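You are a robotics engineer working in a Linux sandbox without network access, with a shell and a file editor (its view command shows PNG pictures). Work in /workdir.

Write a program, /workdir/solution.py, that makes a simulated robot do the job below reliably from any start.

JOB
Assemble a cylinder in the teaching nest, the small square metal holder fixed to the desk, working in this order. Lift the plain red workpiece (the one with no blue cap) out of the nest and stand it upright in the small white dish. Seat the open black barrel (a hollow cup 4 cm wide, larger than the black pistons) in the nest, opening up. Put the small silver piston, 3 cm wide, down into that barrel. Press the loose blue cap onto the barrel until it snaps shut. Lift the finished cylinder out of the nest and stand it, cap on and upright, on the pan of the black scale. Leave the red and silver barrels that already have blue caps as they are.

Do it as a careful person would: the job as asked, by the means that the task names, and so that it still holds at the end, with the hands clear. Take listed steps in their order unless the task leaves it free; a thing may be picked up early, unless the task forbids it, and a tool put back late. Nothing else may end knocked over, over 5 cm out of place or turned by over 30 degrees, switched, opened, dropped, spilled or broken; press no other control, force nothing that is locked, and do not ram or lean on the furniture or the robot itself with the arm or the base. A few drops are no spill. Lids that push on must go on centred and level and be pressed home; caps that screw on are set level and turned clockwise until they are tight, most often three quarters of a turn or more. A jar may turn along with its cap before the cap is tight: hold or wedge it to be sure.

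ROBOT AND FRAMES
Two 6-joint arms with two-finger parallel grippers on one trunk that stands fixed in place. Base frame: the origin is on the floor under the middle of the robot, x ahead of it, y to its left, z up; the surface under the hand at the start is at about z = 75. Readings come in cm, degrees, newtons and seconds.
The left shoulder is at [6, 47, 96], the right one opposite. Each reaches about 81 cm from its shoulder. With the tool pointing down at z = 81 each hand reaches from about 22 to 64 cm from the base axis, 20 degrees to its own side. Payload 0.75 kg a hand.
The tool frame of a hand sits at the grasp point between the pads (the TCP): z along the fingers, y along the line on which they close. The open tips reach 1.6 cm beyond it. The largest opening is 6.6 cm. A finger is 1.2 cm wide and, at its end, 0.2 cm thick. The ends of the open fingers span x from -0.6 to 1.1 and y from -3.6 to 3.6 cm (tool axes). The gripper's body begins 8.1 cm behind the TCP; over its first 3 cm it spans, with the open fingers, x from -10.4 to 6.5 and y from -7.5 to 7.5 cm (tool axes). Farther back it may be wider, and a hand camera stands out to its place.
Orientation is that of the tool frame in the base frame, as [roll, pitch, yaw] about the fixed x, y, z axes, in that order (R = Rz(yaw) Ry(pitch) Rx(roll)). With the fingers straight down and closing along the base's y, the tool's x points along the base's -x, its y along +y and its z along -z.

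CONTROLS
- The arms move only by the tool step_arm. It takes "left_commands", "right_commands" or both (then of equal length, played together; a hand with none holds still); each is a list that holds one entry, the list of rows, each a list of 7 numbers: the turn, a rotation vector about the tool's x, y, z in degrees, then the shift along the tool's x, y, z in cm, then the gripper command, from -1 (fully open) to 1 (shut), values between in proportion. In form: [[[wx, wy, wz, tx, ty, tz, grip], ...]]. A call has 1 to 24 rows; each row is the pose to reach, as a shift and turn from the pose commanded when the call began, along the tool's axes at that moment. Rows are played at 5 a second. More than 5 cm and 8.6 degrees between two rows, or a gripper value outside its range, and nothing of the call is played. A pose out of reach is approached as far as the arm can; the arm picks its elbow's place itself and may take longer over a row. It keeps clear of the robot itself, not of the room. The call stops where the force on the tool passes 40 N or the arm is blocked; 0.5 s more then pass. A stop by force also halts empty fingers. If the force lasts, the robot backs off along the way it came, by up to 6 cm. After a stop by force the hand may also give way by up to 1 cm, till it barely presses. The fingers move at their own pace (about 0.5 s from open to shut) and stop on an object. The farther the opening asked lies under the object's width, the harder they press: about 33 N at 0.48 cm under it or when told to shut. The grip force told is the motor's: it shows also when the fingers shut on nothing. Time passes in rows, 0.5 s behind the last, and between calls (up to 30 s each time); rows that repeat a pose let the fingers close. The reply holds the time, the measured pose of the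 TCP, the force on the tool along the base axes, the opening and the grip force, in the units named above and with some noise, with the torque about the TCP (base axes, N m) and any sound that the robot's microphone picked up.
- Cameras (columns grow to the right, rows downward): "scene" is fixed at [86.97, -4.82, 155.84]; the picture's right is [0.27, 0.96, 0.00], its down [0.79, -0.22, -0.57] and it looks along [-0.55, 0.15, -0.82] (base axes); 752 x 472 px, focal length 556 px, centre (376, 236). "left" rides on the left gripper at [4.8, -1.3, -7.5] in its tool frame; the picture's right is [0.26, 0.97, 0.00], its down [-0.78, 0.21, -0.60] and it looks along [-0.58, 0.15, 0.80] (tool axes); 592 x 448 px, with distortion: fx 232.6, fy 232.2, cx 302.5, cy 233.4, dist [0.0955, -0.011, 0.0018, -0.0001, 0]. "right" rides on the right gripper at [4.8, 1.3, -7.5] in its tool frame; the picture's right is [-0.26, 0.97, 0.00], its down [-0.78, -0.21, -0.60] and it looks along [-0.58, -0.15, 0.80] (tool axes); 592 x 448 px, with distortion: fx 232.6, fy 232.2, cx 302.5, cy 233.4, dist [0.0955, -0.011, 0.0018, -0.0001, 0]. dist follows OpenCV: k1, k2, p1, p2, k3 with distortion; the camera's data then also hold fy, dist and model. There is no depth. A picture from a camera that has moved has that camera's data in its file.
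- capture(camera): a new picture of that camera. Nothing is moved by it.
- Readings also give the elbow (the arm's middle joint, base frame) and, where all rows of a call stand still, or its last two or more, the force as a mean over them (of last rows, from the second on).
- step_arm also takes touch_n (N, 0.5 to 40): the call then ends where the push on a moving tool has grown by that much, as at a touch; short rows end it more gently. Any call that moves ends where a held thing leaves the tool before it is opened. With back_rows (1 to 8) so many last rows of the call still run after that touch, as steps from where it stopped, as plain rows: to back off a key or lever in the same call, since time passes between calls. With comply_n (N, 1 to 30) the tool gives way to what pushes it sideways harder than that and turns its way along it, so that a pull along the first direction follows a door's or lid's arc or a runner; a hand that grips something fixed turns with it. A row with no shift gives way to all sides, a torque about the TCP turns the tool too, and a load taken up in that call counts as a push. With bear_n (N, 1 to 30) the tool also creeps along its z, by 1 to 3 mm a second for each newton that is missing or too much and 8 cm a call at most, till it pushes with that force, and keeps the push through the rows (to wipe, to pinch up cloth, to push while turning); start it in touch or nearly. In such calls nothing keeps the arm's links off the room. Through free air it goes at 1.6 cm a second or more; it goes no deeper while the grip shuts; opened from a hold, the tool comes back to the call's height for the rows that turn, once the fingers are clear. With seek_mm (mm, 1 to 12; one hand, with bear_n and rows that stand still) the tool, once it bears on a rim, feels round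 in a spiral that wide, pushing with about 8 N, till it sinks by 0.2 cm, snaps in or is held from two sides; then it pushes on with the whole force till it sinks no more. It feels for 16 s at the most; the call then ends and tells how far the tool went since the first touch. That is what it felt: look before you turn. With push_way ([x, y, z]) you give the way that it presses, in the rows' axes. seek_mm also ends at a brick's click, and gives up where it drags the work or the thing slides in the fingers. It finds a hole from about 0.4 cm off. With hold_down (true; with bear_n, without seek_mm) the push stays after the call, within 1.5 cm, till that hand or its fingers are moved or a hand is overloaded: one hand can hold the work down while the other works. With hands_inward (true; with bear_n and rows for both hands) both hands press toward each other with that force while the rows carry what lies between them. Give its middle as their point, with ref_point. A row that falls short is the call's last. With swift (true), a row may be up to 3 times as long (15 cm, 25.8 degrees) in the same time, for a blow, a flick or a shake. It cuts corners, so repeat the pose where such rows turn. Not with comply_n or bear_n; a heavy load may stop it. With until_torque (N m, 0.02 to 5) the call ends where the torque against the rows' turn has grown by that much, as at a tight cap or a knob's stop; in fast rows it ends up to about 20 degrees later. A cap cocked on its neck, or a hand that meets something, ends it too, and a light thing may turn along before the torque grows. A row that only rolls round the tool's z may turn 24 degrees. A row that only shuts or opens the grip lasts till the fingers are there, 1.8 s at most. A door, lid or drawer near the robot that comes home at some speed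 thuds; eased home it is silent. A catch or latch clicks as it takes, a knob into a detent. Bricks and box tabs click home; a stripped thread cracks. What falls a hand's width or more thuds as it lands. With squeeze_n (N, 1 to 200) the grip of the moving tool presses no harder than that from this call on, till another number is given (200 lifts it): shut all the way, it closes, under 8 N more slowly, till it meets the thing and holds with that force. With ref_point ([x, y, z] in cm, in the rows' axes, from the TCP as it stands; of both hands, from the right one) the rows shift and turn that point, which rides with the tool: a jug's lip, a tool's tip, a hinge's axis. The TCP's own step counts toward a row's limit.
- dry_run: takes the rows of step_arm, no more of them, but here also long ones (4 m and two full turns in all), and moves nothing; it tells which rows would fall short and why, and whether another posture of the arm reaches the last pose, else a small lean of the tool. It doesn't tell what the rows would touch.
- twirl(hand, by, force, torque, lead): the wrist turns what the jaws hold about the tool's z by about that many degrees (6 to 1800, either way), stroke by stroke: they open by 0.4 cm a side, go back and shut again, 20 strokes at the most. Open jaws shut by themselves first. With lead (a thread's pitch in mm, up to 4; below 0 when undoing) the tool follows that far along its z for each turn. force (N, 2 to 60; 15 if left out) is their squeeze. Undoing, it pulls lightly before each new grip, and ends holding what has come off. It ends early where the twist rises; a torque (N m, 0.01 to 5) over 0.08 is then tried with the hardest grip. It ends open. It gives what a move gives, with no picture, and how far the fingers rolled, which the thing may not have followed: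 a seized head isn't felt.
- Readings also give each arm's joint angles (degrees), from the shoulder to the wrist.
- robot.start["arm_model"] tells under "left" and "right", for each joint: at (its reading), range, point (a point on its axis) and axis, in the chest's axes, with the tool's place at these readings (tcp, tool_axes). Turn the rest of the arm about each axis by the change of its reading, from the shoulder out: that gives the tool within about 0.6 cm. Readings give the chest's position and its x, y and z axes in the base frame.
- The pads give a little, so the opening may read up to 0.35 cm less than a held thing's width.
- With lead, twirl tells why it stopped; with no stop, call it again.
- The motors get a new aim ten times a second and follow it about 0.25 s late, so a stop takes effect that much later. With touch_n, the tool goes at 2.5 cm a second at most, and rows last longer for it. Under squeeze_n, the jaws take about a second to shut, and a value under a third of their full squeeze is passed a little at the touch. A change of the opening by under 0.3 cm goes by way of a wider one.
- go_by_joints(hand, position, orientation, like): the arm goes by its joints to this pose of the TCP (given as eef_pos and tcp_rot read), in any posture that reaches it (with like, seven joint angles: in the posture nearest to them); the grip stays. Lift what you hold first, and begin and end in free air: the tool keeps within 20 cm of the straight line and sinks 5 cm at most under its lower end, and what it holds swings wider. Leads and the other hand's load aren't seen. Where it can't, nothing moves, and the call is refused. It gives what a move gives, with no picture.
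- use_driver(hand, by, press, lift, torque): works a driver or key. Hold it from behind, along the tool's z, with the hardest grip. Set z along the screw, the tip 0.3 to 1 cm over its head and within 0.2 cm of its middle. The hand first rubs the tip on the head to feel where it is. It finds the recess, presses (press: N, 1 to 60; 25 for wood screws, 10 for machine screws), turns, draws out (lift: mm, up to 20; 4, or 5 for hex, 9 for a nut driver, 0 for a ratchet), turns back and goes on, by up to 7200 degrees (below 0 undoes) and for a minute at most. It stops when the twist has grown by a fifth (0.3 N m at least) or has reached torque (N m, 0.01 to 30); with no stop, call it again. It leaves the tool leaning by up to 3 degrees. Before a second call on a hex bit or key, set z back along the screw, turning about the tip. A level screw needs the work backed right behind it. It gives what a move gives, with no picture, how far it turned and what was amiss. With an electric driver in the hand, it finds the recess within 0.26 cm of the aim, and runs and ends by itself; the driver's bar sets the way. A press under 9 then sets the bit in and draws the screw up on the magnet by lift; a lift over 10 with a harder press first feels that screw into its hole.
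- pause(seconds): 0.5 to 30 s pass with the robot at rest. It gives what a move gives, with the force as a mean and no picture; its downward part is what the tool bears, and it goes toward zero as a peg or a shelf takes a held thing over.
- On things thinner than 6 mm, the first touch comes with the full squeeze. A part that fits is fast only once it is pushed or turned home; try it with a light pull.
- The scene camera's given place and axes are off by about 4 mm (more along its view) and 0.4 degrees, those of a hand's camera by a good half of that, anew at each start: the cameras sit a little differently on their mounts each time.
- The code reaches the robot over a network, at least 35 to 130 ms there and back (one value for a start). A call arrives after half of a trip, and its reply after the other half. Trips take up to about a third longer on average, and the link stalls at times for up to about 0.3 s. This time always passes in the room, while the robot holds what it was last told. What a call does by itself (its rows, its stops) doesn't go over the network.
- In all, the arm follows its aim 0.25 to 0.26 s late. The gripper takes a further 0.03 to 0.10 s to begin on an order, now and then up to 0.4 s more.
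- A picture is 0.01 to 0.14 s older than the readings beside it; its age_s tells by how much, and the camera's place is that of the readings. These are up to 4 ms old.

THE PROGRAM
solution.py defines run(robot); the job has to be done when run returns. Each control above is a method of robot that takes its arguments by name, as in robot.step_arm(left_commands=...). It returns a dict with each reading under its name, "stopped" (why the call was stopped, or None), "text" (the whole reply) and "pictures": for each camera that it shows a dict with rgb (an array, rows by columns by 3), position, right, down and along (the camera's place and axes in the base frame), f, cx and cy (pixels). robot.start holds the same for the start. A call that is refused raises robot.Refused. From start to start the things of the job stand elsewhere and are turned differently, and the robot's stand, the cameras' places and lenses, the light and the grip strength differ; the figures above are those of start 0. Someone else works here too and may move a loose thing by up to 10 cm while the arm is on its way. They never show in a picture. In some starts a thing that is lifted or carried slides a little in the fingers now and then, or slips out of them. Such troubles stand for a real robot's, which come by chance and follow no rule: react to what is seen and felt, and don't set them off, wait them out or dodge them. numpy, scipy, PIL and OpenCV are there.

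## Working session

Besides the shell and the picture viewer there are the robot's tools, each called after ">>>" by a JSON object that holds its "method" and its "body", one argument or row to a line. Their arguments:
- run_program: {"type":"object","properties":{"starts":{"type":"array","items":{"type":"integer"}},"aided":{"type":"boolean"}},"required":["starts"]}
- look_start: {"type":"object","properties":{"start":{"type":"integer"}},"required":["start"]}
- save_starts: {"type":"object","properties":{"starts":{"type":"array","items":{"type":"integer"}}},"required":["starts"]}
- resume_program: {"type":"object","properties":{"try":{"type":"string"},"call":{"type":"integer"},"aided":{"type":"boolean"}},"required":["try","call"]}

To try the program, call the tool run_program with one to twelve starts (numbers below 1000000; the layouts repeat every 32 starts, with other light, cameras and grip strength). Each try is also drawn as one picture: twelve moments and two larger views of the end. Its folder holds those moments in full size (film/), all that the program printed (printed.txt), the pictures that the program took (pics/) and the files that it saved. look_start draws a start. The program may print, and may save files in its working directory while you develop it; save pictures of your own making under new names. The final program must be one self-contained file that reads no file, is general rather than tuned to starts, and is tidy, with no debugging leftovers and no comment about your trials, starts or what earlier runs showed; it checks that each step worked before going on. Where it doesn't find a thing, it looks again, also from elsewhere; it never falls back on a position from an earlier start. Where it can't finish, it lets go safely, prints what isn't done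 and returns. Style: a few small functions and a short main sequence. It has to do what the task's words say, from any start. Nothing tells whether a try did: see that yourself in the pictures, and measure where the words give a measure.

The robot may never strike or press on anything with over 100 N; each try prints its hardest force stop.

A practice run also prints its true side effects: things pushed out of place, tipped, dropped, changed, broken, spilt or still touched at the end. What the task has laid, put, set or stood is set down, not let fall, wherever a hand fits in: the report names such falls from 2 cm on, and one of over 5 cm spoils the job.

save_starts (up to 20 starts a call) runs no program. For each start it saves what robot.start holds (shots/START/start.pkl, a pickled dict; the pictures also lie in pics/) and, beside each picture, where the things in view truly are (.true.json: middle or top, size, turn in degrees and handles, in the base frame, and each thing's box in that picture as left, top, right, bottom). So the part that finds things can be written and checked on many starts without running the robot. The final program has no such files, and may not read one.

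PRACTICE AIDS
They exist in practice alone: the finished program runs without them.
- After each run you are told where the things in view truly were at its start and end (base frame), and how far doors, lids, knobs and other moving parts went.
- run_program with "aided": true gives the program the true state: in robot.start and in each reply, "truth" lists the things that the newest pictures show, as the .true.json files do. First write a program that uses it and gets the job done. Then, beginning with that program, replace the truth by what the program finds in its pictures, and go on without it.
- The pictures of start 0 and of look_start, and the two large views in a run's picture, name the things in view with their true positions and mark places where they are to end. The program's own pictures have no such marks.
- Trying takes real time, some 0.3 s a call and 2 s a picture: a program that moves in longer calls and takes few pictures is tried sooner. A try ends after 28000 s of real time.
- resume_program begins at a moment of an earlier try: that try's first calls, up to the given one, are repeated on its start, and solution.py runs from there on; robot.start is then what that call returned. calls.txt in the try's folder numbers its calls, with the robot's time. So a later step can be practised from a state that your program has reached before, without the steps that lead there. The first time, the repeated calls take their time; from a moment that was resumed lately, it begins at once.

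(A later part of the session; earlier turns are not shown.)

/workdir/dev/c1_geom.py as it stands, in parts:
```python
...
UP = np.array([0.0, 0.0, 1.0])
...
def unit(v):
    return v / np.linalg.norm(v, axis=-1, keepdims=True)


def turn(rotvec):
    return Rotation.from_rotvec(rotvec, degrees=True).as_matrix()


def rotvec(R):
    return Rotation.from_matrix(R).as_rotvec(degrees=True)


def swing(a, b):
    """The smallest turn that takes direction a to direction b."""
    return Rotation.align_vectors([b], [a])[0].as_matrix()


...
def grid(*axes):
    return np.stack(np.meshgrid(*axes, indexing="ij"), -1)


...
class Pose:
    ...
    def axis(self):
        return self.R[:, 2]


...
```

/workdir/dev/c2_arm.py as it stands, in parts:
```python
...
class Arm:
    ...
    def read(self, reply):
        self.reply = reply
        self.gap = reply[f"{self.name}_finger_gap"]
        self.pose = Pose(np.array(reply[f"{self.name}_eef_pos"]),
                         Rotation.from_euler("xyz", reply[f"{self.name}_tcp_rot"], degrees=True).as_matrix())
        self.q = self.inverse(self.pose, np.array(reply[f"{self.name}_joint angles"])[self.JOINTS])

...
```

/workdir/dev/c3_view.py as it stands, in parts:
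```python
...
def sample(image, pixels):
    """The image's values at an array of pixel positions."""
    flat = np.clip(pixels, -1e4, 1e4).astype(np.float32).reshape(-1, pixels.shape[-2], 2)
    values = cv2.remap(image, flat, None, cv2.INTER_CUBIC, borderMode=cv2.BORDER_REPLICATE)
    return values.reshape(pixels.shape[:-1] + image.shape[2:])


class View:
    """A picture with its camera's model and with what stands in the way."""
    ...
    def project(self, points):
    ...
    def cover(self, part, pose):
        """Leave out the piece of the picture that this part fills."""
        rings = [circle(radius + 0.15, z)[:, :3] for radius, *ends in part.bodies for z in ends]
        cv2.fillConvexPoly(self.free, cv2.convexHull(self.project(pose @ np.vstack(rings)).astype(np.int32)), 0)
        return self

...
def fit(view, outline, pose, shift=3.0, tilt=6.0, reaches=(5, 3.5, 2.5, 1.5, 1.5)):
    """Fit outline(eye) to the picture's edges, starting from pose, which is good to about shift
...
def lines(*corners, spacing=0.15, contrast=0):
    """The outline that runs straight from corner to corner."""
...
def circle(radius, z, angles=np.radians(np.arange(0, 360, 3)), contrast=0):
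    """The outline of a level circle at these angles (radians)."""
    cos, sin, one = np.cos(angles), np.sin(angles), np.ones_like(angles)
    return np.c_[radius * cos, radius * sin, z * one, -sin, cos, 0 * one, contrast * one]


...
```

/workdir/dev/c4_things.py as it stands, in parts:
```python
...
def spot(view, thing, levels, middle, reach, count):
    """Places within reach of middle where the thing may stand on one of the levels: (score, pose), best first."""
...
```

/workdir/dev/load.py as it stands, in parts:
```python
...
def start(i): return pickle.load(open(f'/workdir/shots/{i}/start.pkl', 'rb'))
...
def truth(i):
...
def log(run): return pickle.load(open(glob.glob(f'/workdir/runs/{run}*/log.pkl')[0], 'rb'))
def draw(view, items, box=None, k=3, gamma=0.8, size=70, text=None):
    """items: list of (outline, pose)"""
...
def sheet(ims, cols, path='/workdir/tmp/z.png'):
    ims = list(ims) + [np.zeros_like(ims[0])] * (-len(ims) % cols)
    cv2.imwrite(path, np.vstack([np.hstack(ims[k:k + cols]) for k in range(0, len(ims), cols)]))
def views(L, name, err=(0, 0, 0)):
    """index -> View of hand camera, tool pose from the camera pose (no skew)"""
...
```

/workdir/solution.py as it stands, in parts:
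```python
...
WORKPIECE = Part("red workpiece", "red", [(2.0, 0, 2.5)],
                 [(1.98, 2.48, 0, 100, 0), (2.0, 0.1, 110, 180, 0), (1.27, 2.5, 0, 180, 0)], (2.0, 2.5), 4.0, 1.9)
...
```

View /workdir/tmp/z.png

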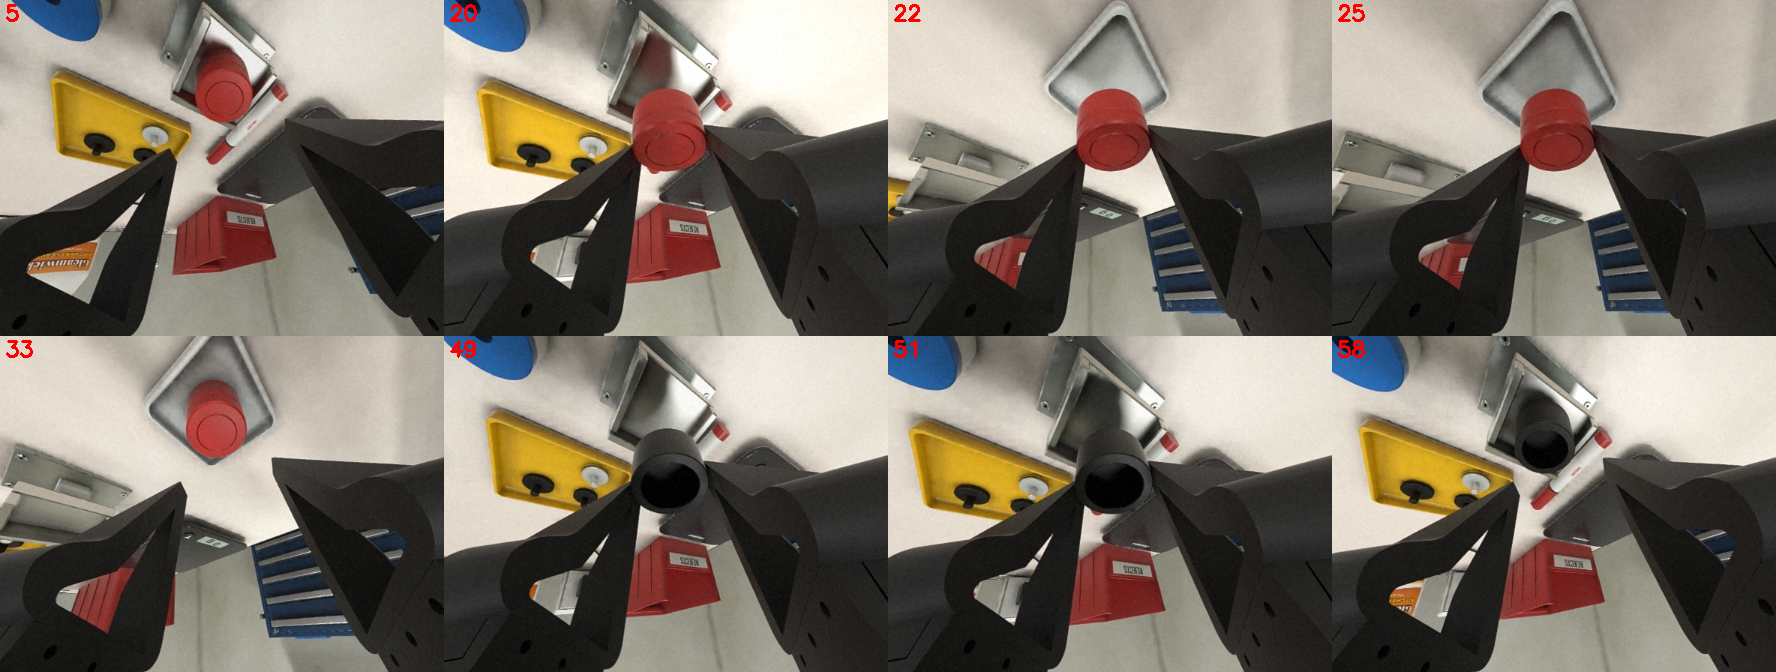

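```bash
cd /workdir && cat > tmp/e2.py <<'E'
exec(open('dev/load.py').read())
L=log('004'); V=views(L,'right',(-.11,-.04,-.16))
ims=[]
heldW=Pose(np.array([1.15,-.04,3.06]),swing(UP,unit(np.array([-.37,.01,-.93]))))
heldB=Pose(np.array([.99,-.06,2.76]),swing(UP,unit(np.array([-.35,0,-.94]))))
for i,th,g,h in ((5,NEST,[48.5,-1.5,75],None),(20,NEST,[48.5,-1.5,75],heldW),(49,NEST,[48.5,-1.5,75],heldB),(51,NEST,[48.5,-1.5,75],heldB),(58,NEST,[48.5,-1.5,75],None),(22,DISH,[32.9,2.2,75],heldW),(25,DISH,[32.9,2.2,75],heldW),(33,DISH,[32.9,2.2,75],None)):
    v=V[i]
    if h: v.cover(WORKPIECE,v.tool@h)
    t0=time.time()
    c=spot(v,th,75+np.arange(-.8,.9,.4),np.array(g)+[1,1,0],3,6)
    f=[(s,)+fit(v,th.outline,p) for s,p in c]
    s,p,sh=max(f,key=lambda x:x[2])
    print(i,th.name,'%.2f %.2f'%(s,sh),p.p,np.degrees(p.axis[:2]),rotvec(p.R)[2].round(),[(round(float(a),2),round(c_,2),b.p.round(1).tolist()) for a,b,c_ in f[:4]],round(time.time()-t0,1))
    ims.append(draw(v,[(th.outline,p)],k=2,size=105))
sheet(ims,4)
E
python3 tmp/e2.py
```

```text
5 nest 0.75 0.68 [48.56 -1.57 75.07] [-4.64  1.47] -3.0 [(0.77, np.float64(0.53), [48.9, -1.0, 74.7]), (0.75, np.float64(0.68), [48.6, -1.6, 75.1]), (0.73, np.float64(0.57), [48.4, -1.8, 75.1]), (0.68, np.float64(0.5), [48.9, -0.9, 74.4])] 3.3
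20 nest 0.69 0.82 [48.56 -1.41 74.29] [0.22 1.22] -2.0 [(0.72, np.float64(0.51), [47.9, -1.6, 75.3]), (0.71, np.float64(0.77), [48.5, -1.4, 74.9]), (0.7, np.float64(0.64), [48.4, -1.8, 74.4]), (0.69, np.float64(0.82), [48.6, -1.4, 74.3])] 3.0
49 nest 0.76 0.76 [48.41 -1.41 74.11] [-1.04  1.05] -2.0 [(0.76, np.float64(0.76), [48.4, -1.4, 74.1]), (0.76, np.float64(0.56), [48.0, -1.6, 74.3]), (0.74, np.float64(0.53), [47.7, -1.7, 75.2]), (0.73, np.float64(0.54), [47.7, -1.7, 75.2])] 3.1
51 nest 0.71 0.53 [49.56 -2.05 73.4 ] [-10.36   5.94] -92.0 [(0.76, np.float64(0.45), [48.3, -0.8, 74.8]), (0.74, np.float64(0.51), [48.1, -2.0, 75.1]), (0.73, np.float64(0.52), [48.1, -1.4, 75.1]), (0.71, np.float64(0.53), [49.6, -2.1, 73.4])] 3.0
58 nest 0.77 0.72 [48.51 -1.52 74.98] [-3.49  0.85] -2.0 [(0.77, np.float64(0.58), [48.5, -1.4, 75.0]), (0.77, np.float64(0.72), [48.5, -1.5, 75.0]), (0.75, np.float64(0.6), [47.9, -1.6, 75.7]), (0.73, np.float64(0.71), [48.5, -1.5, 75.0])] 2.7
22 white dish 0.82 0.79 [32.82  2.29 74.84] [-0.98  0.56] 84.0 [(0.82, np.float64(0.79), [32.8, 2.3, 74.8]), (0.81, np.float64(0.79), [32.8, 2.3, 74.8]), (0.8, np.float64(0.66), [33.1, 2.5, 74.5]), (0.75, np.float64(0.5), [32.5, 2.2, 75.3])] 1.0
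25 white dish 0.82 0.62 [32.73  2.1  74.99] [ 0.36 -1.37] 84.0 [(0.82, np.float64(0.45), [33.1, 2.5, 74.7]), (0.82, np.float64(0.62), [32.7, 2.1, 75.0]), (0.8, np.float64(0.49), [32.9, 2.9, 74.0]), (0.76, np.float64(0.43), [32.4, 1.8, 75.4])] 0.9
33 white dish 0.46 0.70 [32.86  2.43 74.88] [-0.05  0.88] 84.0 [(0.46, np.float64(0.7), [32.9, 2.4, 74.9]), (0.46, np.float64(0.52), [32.5, 2.2, 75.5]), (0.45, np.float64(0.55), [32.4, 1.9, 75.6]), (0.41, np.float64(0.56), [33.1, 2.6, 74.5])] 0.9
```

View /workdir/tmp/z.png

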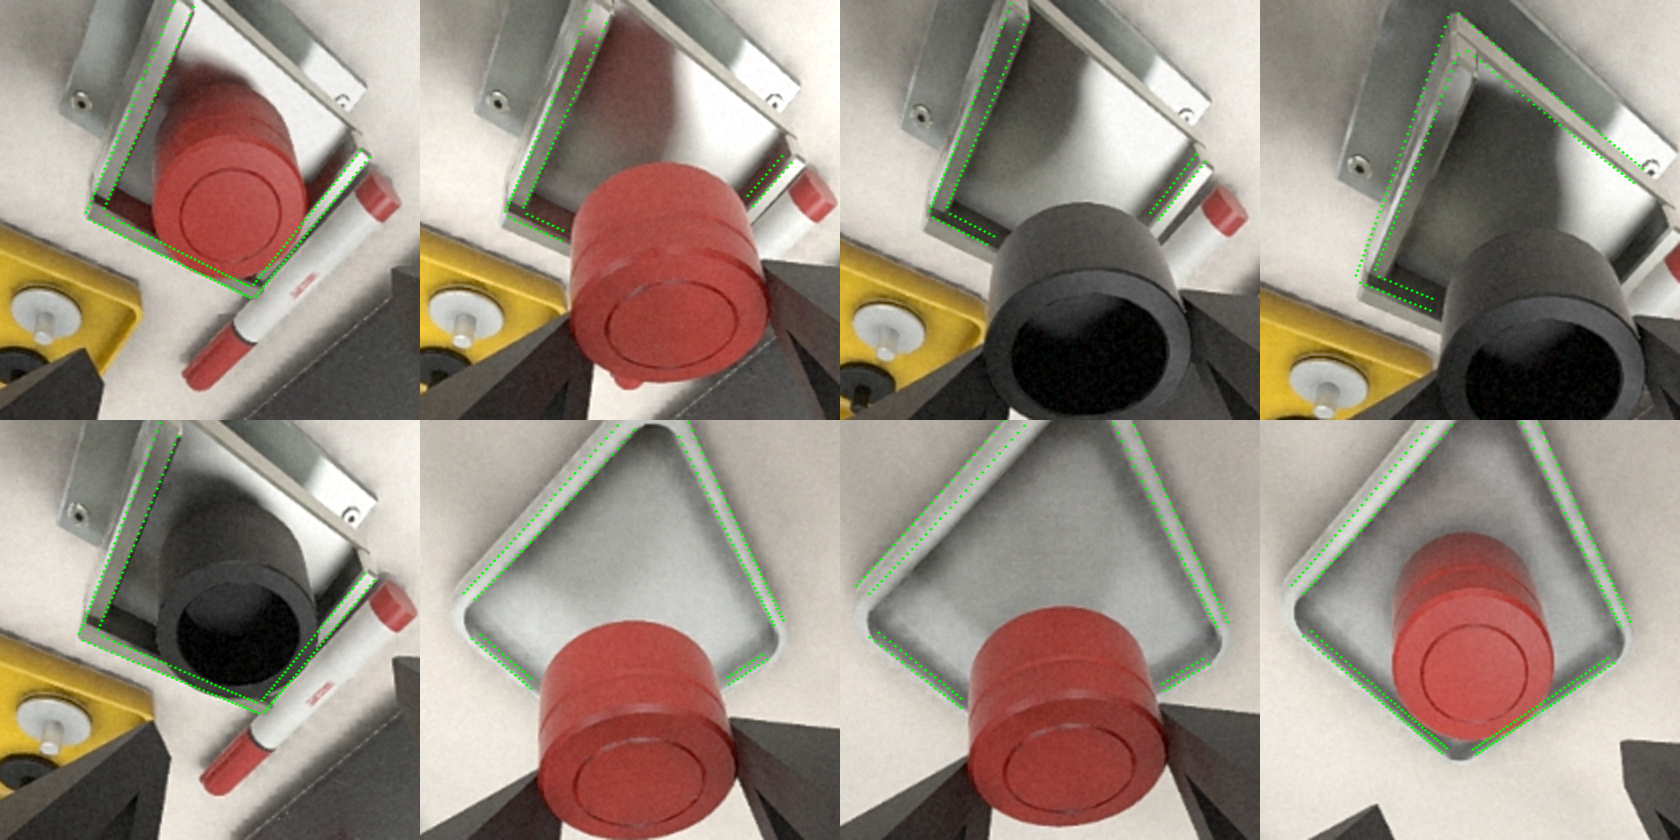

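```bash
cd /workdir && cat > tmp/e3.py <<'E'
exec(open('dev/load.py').read())
L=log('004'); V=views(L,'right',(-.11,-.04,-.16))
N=Pose(np.array([48.5,-1.45,75]))
def o(eye): return np.vstack([circle(0.02,3.8,np.array([0.,1]))])
ims=[]
for i in (1,33,22,20,51,60):
    v=V[i]; c=v.project(N@np.array([0,0,2.5])); size=45 if i==1 else 135
    x,y=(c-size).astype(int)
    im=cv2.copyMakeBorder(v.picture['rgb'],400,600,400,600,0)[y+400:y+400+2*size,x+400:x+400+2*size,::-1]
    ims.append(cv2.resize(im,(540,540),interpolation=cv2.INTER_CUBIC)); print(i,x,y,v.pose.p)
sheet(ims,3)
E
python3 tmp/e3.py
```

```text
1 506 90 [ 34.17 -25.53 106.43]
33 -40 96 [28.37 -3.43 88.32]
22 -23 107 [28.25 -4.02 88.23]
20 152 -28 [42.57 -5.88 90.91]
51 150 -20 [42.67 -5.52 89.86]
60 289 -117 [46.64 -8.16 85.97]
```

View /workdir/tmp/z.png

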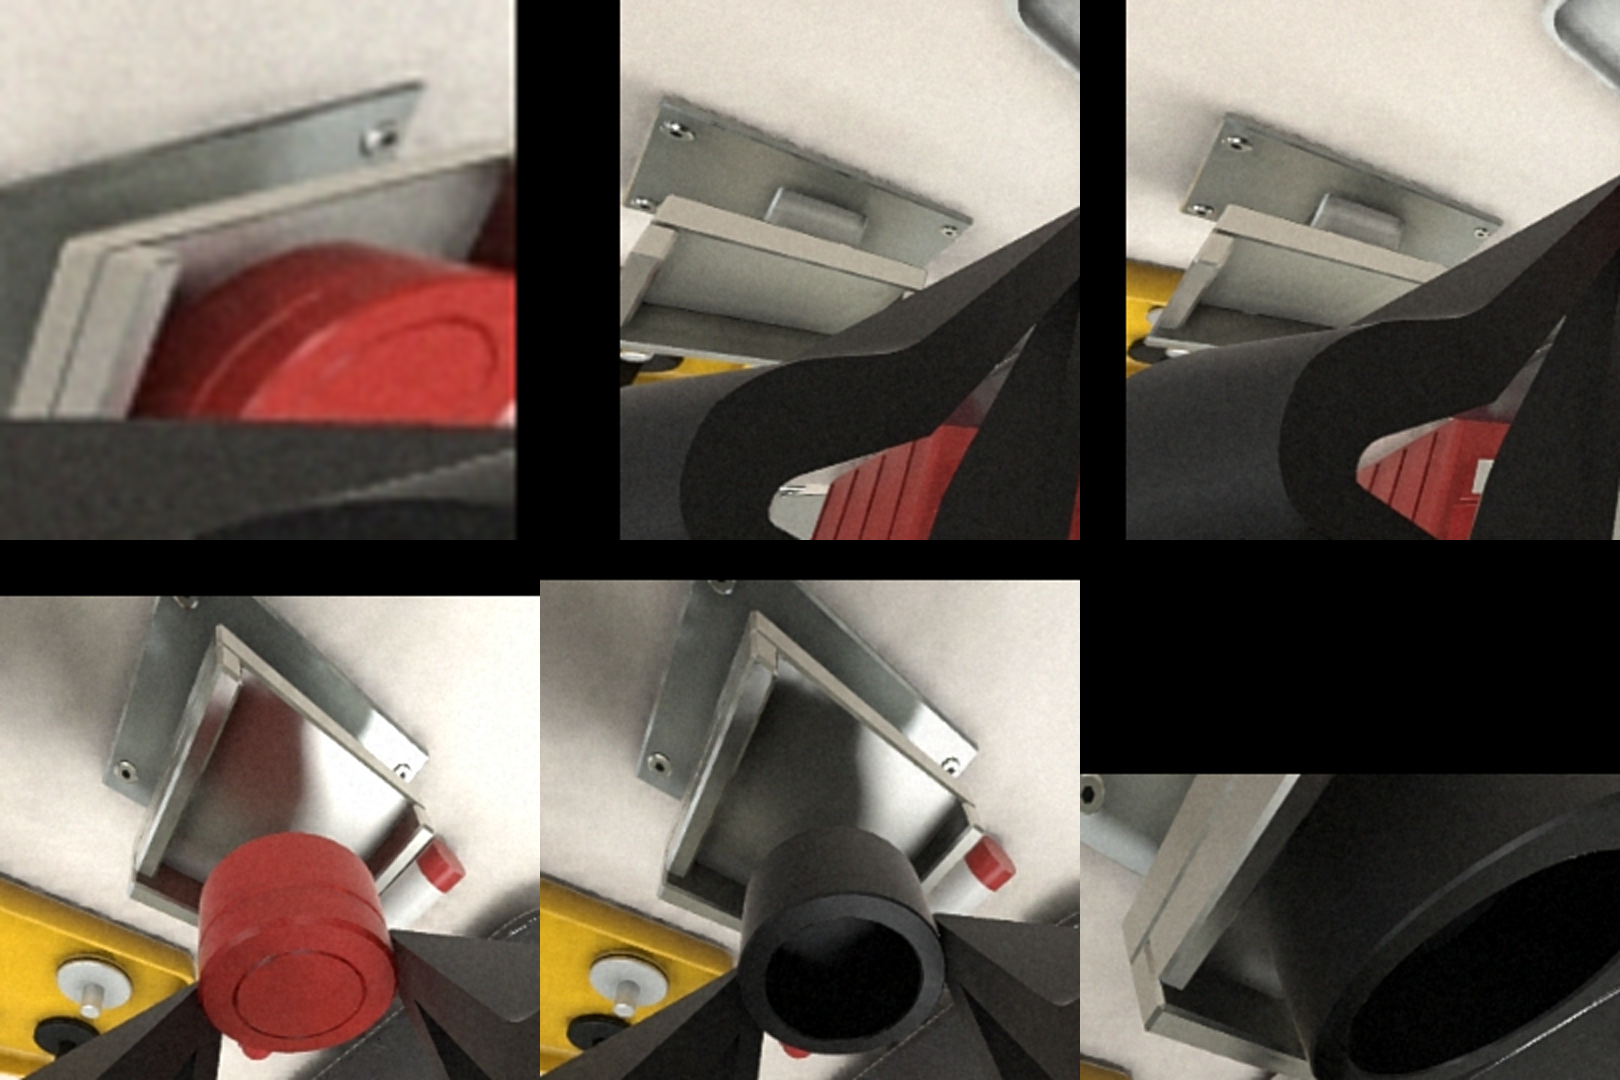

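```bash
cd /workdir && cat > tmp/e4.py <<'E'
exec(open('dev/load.py').read())
from scipy.optimize import least_squares
L=log('004'); V=views(L,'right',(-.11,-.04,-.16))
N=np.array([48.5,-1.45,75])
org={20:(152,-28,0,540),33:(-40,96,540,0),51:(150,-20,540,540),22:(-23,107,1080,0)}
def px(i,x,y): o=org[i]; return np.array([o[0]+(x-o[2]+.5)/2-.5,o[1]+(y-o[3]+.5)/2-.5])
P={'base -+':{20:(427,753),33:(972,224),51:(978,748),22:(1502,226)},'base +-':{20:(104,783),33:(626,206),51:(638,777),22:(1182,211)},'base --':{33:(665,101),22:(1227,119)},
'floor -- bot':{20:(218,626),33:(666,195),51:(753,612),22:(1226,205)},'floor -+ top':{20:(425,806),33:(926,290),51:(976,804)},'floor -- top':{33:(653,222),20:(219,641),51:(754,628)},
'lw near in':{20:(243,675),33:(660,262),51:(779,664)},'lw near out':{20:(226,669),33:(632,256),51:(761,658)},'lw far in':{20:(150,876),51:(686,877),22:(1172,334)},
'fw out':{20:(130,893),51:(661,899),22:(1146,341)},'rw near out':{20:(436,835),51:(987,835)},'lw foot in':{33:(677,231),20:(238,660),51:(776,650)}}
for n,obs in P.items():
    r=least_squares(lambda p:np.concatenate([V[i].project(p)-px(i,*q) for i,q in obs.items()]),N+[0,0,3])
    print(n,r.x-N,np.abs(r.fun).max().round(1))
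E
python3 tmp/e4.py
```

```text
base -+ [-2.88  3.85  0.37] 2.6
base +- [ 2.85 -4.19  0.38] 5.2
base -- [-2.7  -4.29 -0.15] 1.1
floor -- bot [-2.72 -3.07  3.03] 6.7
floor -+ top [-2.68  2.95  3.74] 3.0
floor -- top [-2.81 -2.98  3.96] 6.8
lw near in [-2.93 -2.56  5.05] 6.2
lw near out [-2.85 -2.9   5.1 ] 8.6
lw far in [ 1.57 -2.77  5.31] 4.7
fw out [ 2.27 -3.11  5.43] 5.8
rw near out [-1.73  5.1   2.03] 0.4
lw foot in [-2.78 -2.57  4.04] 6.8
```

```bash
cd /workdir && cat >> tmp/e4.py <<'E'
print()
names='bx by bz fx fy fb wi wt wx'.split(); x0=np.array([2.8,4,.25,2.7,2.95,3.2,2.57,5,2.3])
def model(d):
    bx,by,bz,fx,fy,fb,wi,wt,wx=d
    return {'base -+':(-bx,by,bz),'base +-':(bx,-by,bz),'base --':(-bx,-by,bz),'floor -- bot':(-fx,-fy,fb),'floor -+ top':(-fx,fy,3.8),'floor -- top':(-fx,-fy,3.8),'lw near in':(-fx,-wi,wt),'lw near out':(-fx,-fy,wt),'lw far in':(wx,-wi,wt),'fw out':(fx,-fy,wt),'rw near out':(-fx,fy,wt),'lw foot in':(-fx,-wi,3.8)}
ids=[20,51,33,22]
def res(x):
    M=model(x[:9]); out=[]
    for k,i in enumerate(ids):
        d=x[9+6*k:15+6*k]; T=Pose(N+d[:3],turn(d[3:]))
        out+= [V[i].project(T@np.array(M[n]))-px(i,*obs[i]) for n,obs in P.items() if i in obs]
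        out+=[d[:3]/(.15 if k<2 else .6),d[3:]/3]
    return np.concatenate(out)
r=least_squares(res,np.r_[x0,np.zeros(24)],loss='soft_l1')
print(dict(zip(names,r.x[:9].round(2))));print(r.x[9:].reshape(4,6));print(r.fun.round(1))
E
python3 tmp/e4.py | tail -16
```

```text
floor -- top [-2.81 -2.98  3.96] 6.8
lw near in [-2.93 -2.56  5.05] 6.2
lw near out [-2.85 -2.9   5.1 ] 8.6
lw far in [ 1.57 -2.77  5.31] 4.7
fw out [ 2.27 -3.11  5.43] 5.8
rw near out [-1.73  5.1   2.03] 0.4
lw foot in [-2.78 -2.57  4.04] 6.8

{'bx': np.float64(2.95), 'by': np.float64(3.91), 'bz': np.float64(0.27), 'fx': np.float64(2.74), 'fy': np.float64(2.96), 'fb': np.float64(2.97), 'wi': np.float64(2.57), 'wt': np.float64(4.87), 'wx': np.float64(1.93)}
[[ 0.05  0.02  0.01 -0.84  0.15 -1.57]
 [ 0.    0.04 -0.04 -0.78 -0.06 -1.45]
 [-0.31 -0.38  0.04 -0.31 -0.49 -1.27]
 [-0.28 -0.4   0.19  0.53 -0.74 -1.17]]
[-1.  -0.1  0.1 -0.1  0.6 -0.5  0.5  1.4  0.7  0.8 -0.9  4.  -2.  -0.7  2.2  0.3 -0.7 -0.   0.1 -0.9  0.3 -1.1  0.3  0.1  0.  -0.3  0.  -0.5 -1.2 -0.3 -0.2  0.3  1.2 -0.2  0.6  1.5  0.9  1.1 -0.6
  4.8 -2.2 -0.6  0.5  0.5 -0.7 -2.   0.6 -0.9 -0.1 -1.6  0.   0.3 -0.3 -0.3 -0.  -0.5  0.3 -1.3 -0.1  0.  -0.6  0.4  2.2  0.8 -0.5  0.7  0.6 -0.3 -1.4  0.  -0.5  0.2  0.8 -1.6 -0.5 -0.6  0.1 -0.1
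 -0.2 -0.4  0.1  0.   0.2  1.2 -0.5 -0.5  0.5  0.8 -0.1 -0.4 -0.1 -0.6 -0.5 -0.7  0.3  0.2 -0.2 -0.4]
```

```bash
cd /workdir && cat > tmp/e5.py <<'E'
exec(open('dev/load.py').read())
L=log('004'); V=views(L,'right',(-.11,-.04,-.16))
N=np.array([48.5,-1.45,75])
def mk(d):
    bx,by,bz,fx,fy,fb,wi,wt,wx,nx=d
    return np.array([[[-bx,-by,0],[bx,by,bz]],[[-fx,-fy,fb],[fx,fy,3.8]],[[-nx,-fy,3.8],[wx,-wi,wt]],[[-nx,wi,3.8],[wx,fy,wt]],[[wx,-fy,3.8],[fx,fy,wt]]])
def box_outline(boxes):
    marks=[]
    for box in boxes:
        corners=grid(*box.T).reshape(8,3)
        marks+=[lines(corners[a],corners[a|b],spacing=.2) for a in range(8) for b in (1,2,4) if not a&b]
    marks=np.vstack(marks)
    def outline(eye):
        ends=(boxes[:,:,None]+np.array([.02,-.02])[:,None,None]-marks[:,:3])/(eye-marks[:,:3])
        return marks[~(ends.max(1).min(2)>np.maximum(ends.min(1).max(2),0)).any(0)]
    return outline
heldW=Pose(np.array([1.15,-.04,3.06]),swing(UP,unit(np.array([-.37,.01,-.93]))))
heldB=Pose(np.array([.99,-.06,2.76]),swing(UP,unit(np.array([-.35,0,-.94]))))
if __name__=='__main__':
  o=box_outline(mk([2.95,3.91,.27,2.74,2.96,3.0,2.57,4.9,2.35,2.74])); ims=[]
  for i,h,g in ((20,heldW,[0,0,0]),(51,heldB,[0,0,0]),(5,None,[0,0,0]),(33,None,[-.3,-.4,0]),(58,None,[0,0,0]),(49,heldB,[-.1,0,0])):
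    v=V[i]
    if h: v.cover(WORKPIECE,v.tool@h)
    p,s=fit(v,o,Pose(N+g,turn([0,0,-1.5])),.3,2); print(i,p.p,np.degrees(p.axis[:2]),s)
    ims.append(draw(v,[(o,p)],k=3,size=100))
  sheet(ims,3)
E
python3 tmp/e5.py
```

```text
20 [48.51 -1.41 74.9 ] [0.78 0.48] 0.6414880874868183
51 [48.55 -1.42 74.89] [-0.72  0.24] 0.6516324455395747
5 [48.57 -1.41 74.98] [ 0.03 -0.28] 0.4767121476598457
33 [47.95 -1.86 75.09] [ 0.04 -0.11] 0.6010480956308509
58 [48.48 -1.45 75.07] [ 0.61 -0.27] 0.5295042979483829
49 [48.56 -1.43 74.82] [-0.67  0.7 ] 0.6528305537048096/workdir/tmp/e5.py:14: RuntimeWarning: divide by zero encountered in divide
  ends=(boxes[:,:,None]+np.array([.02,-.02])[:,None,None]-marks[:,:3])/(eye-marks[:,:3])
```

View /workdir/tmp/z.png

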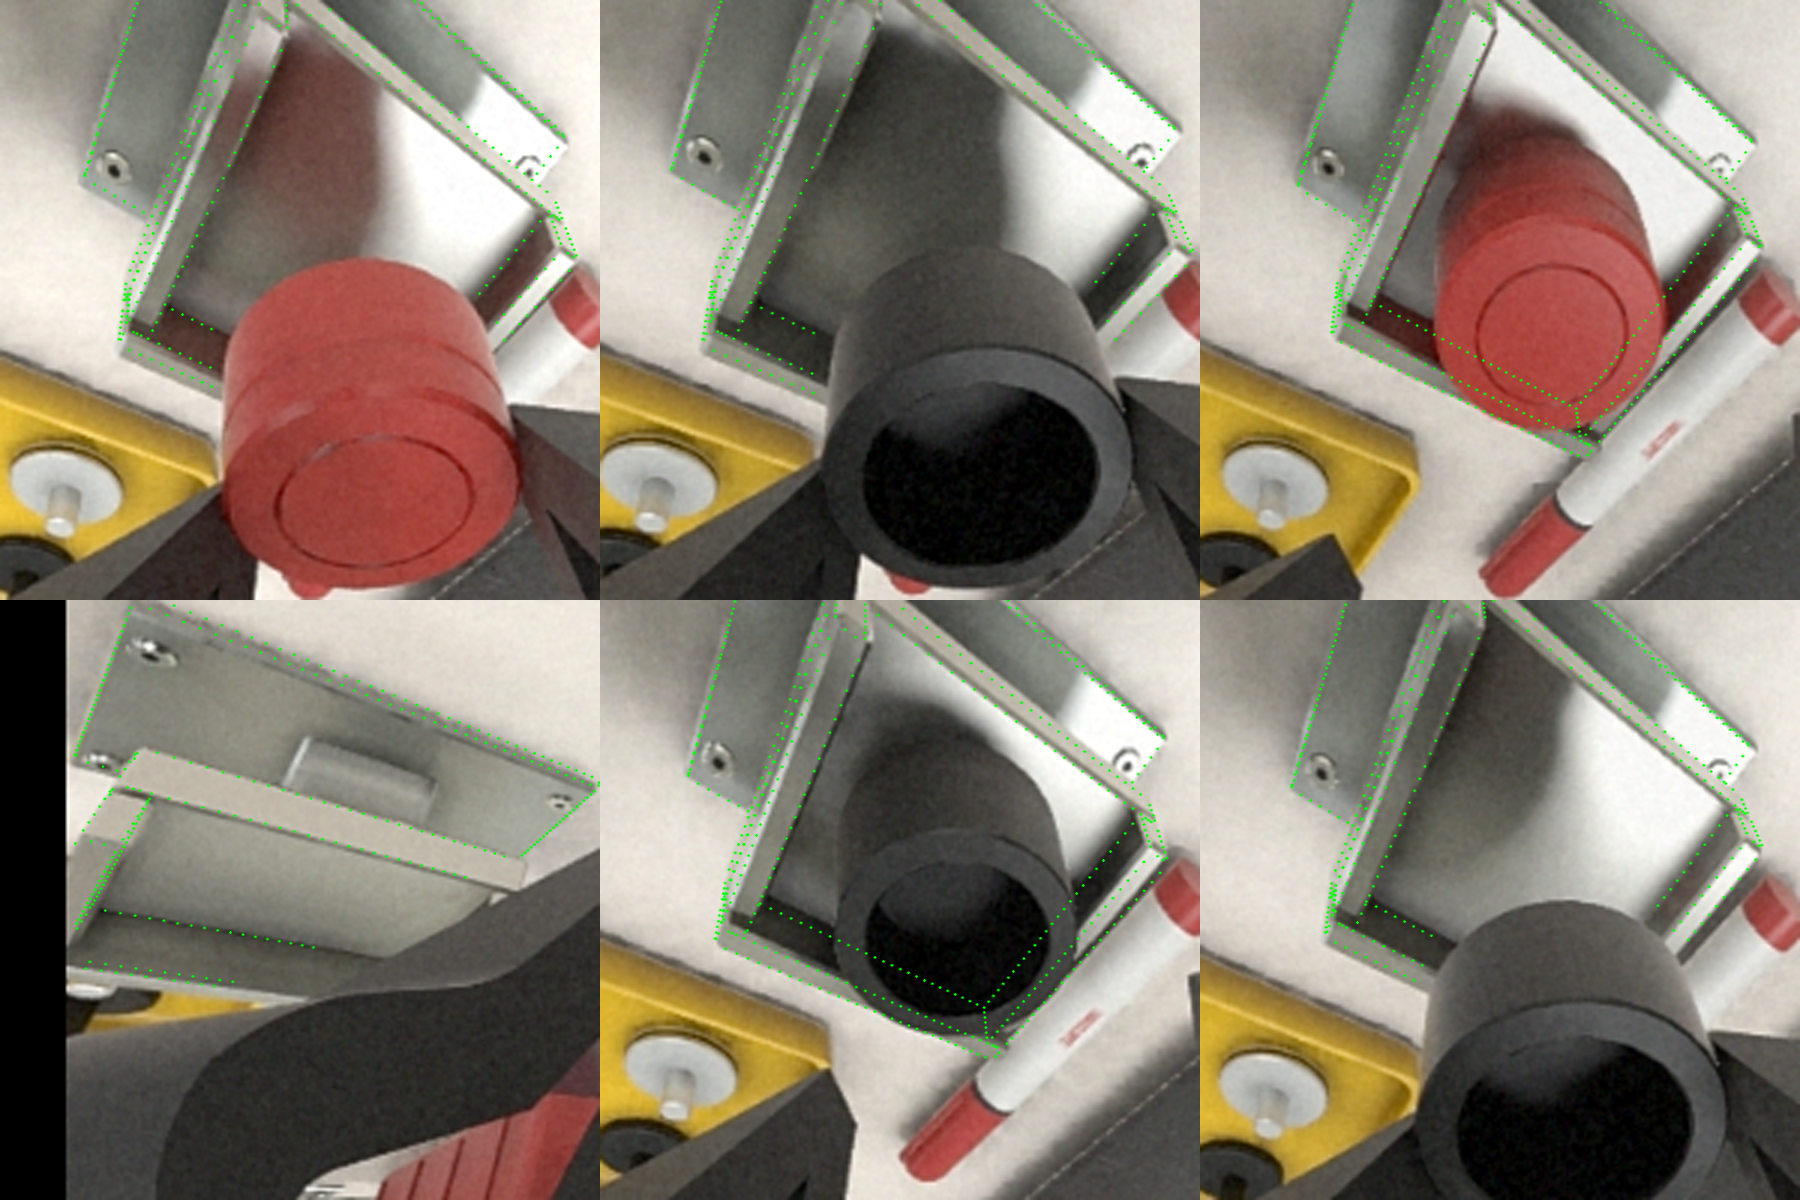

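```bash
cd /workdir && cat > tmp/e6.py <<'E'
__name__='x'
exec(open('tmp/e5.py').read())
import warnings; warnings.simplefilter('ignore')
S=[]
for i,h,g in ((20,heldW,[0,0,-.1]),(51,heldB,[0,0,-.1]),(33,None,[-.55,-.4,0.1]),(22,heldW,[-.55,-.4,0.1]),(49,heldB,[0,0,-.1])):
    v=V[i]
    if h: v.cover(WORKPIECE,v.tool@h)
    S.append([v,Pose(N+g,turn([0,0,-1.5]))])
d=np.array([2.95,3.91,.27,2.74,2.96,3.0,2.57,4.9,2.35,2.5])
def sc(d,upd=False):
    o=box_outline(mk(d)); t=0
    for s in S:
        p,sh=fit(s[0],o,s[1],.3,2,(3,2,1.5) if upd else (1.5,)); t+=sh
        if upd: s[1]=p
    return t/len(S)
for step in (.1,.05,.05,.025):
    best=sc(d,True); best=sc(d)
    for k in range(10):
        for sg in (1,-1):
            while True:
                e=d.copy(); e[k]+=sg*step; s=sc(e)
                if s>best+1e-3: best,d=s,e
                else: break
    print(step,best,d)
for s in S: print(s[1].p,np.degrees(s[1].axis[:2]))
E
time python3 tmp/e6.py
```

```text
0.1 0.627560629907754 [3.05 3.91 0.17 2.74 2.96 3.   2.57 4.9  2.35 2.6 ]
0.05 0.6610483950250827 [3.05 3.91 0.17 2.74 3.01 3.   2.57 4.9  2.3  2.65]
0.05 0.6677690901066289 [3.05 3.91 0.17 2.74 3.01 3.   2.57 4.9  2.3  2.65]
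0.025 0.6822201140334545 [3.05 3.91 0.15 2.74 3.01 2.98 2.59 4.93 2.3  2.67]
[48.58 -1.41 75.01] [-0.58 -0.03]
[48.68 -1.42 74.93] [-2.49  0.11]
[47.66 -1.85 75.2 ] [0.69 0.17]
[48.25 -1.91 74.98] [-0.37  0.58]
[48.54 -1.43 74.78] [-0.36  1.17]
real	0m10.680s
user	0m10.402s
sys	0m0.393s
```

```bash
cd /workdir && cat > tmp/f1.py <<'E'
exec(open('dev/load.py').read())
for i in range(20):
    s=start(i); v=View(s['pictures']['scene']); t=truth(i)
    def col(p,r):
        P=np.array(p)+grid(np.linspace(-r,r,7),np.linspace(-r,r,7),[0]).reshape(-1,3)
        return np.median(sample(v.rgb,v.project(P)),0)
    N=np.array(t['teaching nest on the desk top']['top'])
    d=np.array(t['white weighing dish']['centre']); sc=np.array(t['parts scale']['centre'])
    print(i,v.pose.p.round(),'dish',col(d,1.5),'pallet',col(N+[6,-33.5,-3.5],4),'scale',col(sc+[0,0,.9],5),'N',N[:2],'dR',np.hypot(*(N[:2]+[11.2-6,-2+47])).round(),'dL',np.hypot(*(N[:2]+[11.2-6,-2-47])).round(),'cap',np.hypot(*(N[:2]+[16.5-6,-17.5+47])).round(),'b',np.hypot(*(np.array(t['black cylinder barrel']['centre'][:2])-[6,-47])).round())
print(np.array(s['arm_model']['right']['range']).T)
E
python3 tmp/f1.py
```

```text
0 [ 87.  -5. 156.] dish [0.94 0.98 1.01] pallet [0.68 0.73 0.76] scale [0.19 0.19 0.2 ] N [48.5  3.5] dR 72.0 dL 70.0 cap 68.0 b 64.0
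1 [ 26.  58. 137.] dish [0.94 0.99 1.02] pallet [0.66 0.71 0.74] scale [0.17 0.18 0.19] N [48.5 -6.5] dR 66.0 dL 77.0 cap 63.0 b 55.0
2 [ 72. -38. 159.] dish [0.83 0.88 0.9 ] pallet [0.66 0.72 0.75] scale [0.2  0.21 0.23] N [48.5 -6.5] dR 66.0 dL 77.0 cap 63.0 b 56.0
3 [ 77.  55. 135.] dish [0.81 0.85 0.88] pallet [0.65 0.71 0.74] scale [0.17 0.18 0.19] N [48.5 -6.5] dR 66.0 dL 77.0 cap 63.0 b 56.0
4 [ 86.  59. 133.] dish [0.96 1.02 1.04] pallet [0.63 0.68 0.7 ] scale [0.19 0.19 0.21] N [48.5  3.5] dR 72.0 dL 70.0 cap 68.0 b 63.0
5 [ 85. -52. 131.] dish [0.9  0.94 0.96] pallet [0.68 0.73 0.76] scale [0.24 0.25 0.25] N [48.5 -1.5] dR 69.0 dL 74.0 cap 65.0 b 59.0
6 [ 67.  62. 134.] dish [0.9  0.95 0.97] pallet [0.65 0.7  0.73] scale [0.24 0.25 0.27] N [53.5 -6.5] dR 70.0 dL 81.0 cap 68.0 b 63.0
7 [ 85.  42. 147.] dish [0.88 0.94 0.97] pallet [0.62 0.68 0.71] scale [0.17 0.18 0.2 ] N [48.5 -1.5] dR 69.0 dL 74.0 cap 65.0 b 58.0
8 [ 90.  29. 145.] dish [0.95 0.99 1.01] pallet [0.67 0.71 0.74] scale [0.2  0.2  0.21] N [48.5 -6.5] dR 66.0 dL 77.0 cap 63.0 b 58.0
9 [ 83.  49. 151.] dish [0.87 0.91 0.94] pallet [0.63 0.68 0.71] scale [0.19 0.19 0.21] N [43.5 -1.5] dR 65.0 dL 70.0 cap 61.0 b 66.0
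10 [ 84.  76. 165.] dish [0.95 0.99 1.01] pallet [0.68 0.73 0.75] scale [0.19 0.19 0.2 ] N [48.5 -6.5] dR 66.0 dL 77.0 cap 63.0 b 59.0
11 [ 71. -50. 145.] dish [0.94 0.99 1.01] pallet [0.66 0.71 0.74] scale [0.25 0.26 0.26] N [48.5 -1.5] dR 69.0 dL 74.0 cap 65.0 b 58.0
12 [ -9. -39. 156.] dish [0.89 0.95 0.98] pallet [0.34 0.36 0.36] scale [0.2  0.21 0.22] N [43.5 -1.5] dR 65.0 dL 70.0 cap 61.0 b 53.0
13 [101. -11. 142.] dish [0.79 0.84 0.86] pallet [0.68 0.74 0.78] scale [0.16 0.17 0.19] N [48.5 -1.5] dR 69.0 dL 74.0 cap 65.0 b 58.0
14 [ 90.  13. 158.] dish [0.87 0.92 0.94] pallet [0.66 0.71 0.74] scale [0.16 0.16 0.18] N [53.5 -6.5] dR 70.0 dL 81.0 cap 68.0 b 62.0
15 [100.   4. 139.] dish [0.96 1.01 1.04] pallet [0.68 0.73 0.77] scale [0.16 0.16 0.18] N [43.5 -1.5] dR 65.0 dL 70.0 cap 61.0 b 54.0
16 [112.  -4. 147.] dish [0.82 0.87 0.87] pallet [0.71 0.77 0.79] scale [0.16 0.17 0.18] N [48.5 -6.5] dR 66.0 dL 77.0 cap 63.0 b 69.0
17 [ 86. -61. 143.] dish [0.9  0.95 0.98] pallet [0.63 0.69 0.72] scale [0.24 0.25 0.25] N [48.5 -1.5] dR 69.0 dL 74.0 cap 65.0 b 68.0
18 [ 82. -31. 153.] dish [0.96 1.02 1.04] pallet [0.65 0.71 0.74] scale [0.18 0.19 0.2 ] N [48.5 -1.5] dR 69.0 dL 74.0 cap 65.0 b 59.0
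19 [ 80.  11. 160.] dish [0.81 0.86 0.88] pallet [0.65 0.7  0.73] scale [0.18 0.19 0.2 ] N [43.5  3.5] dR 69.0 dL 67.0 cap 63.0 b 57.0
[[-175. -104.    0.    2. -175. -105. -175.]
 [ 175.   70.    0.  178.  175.  126.  175.]]
```

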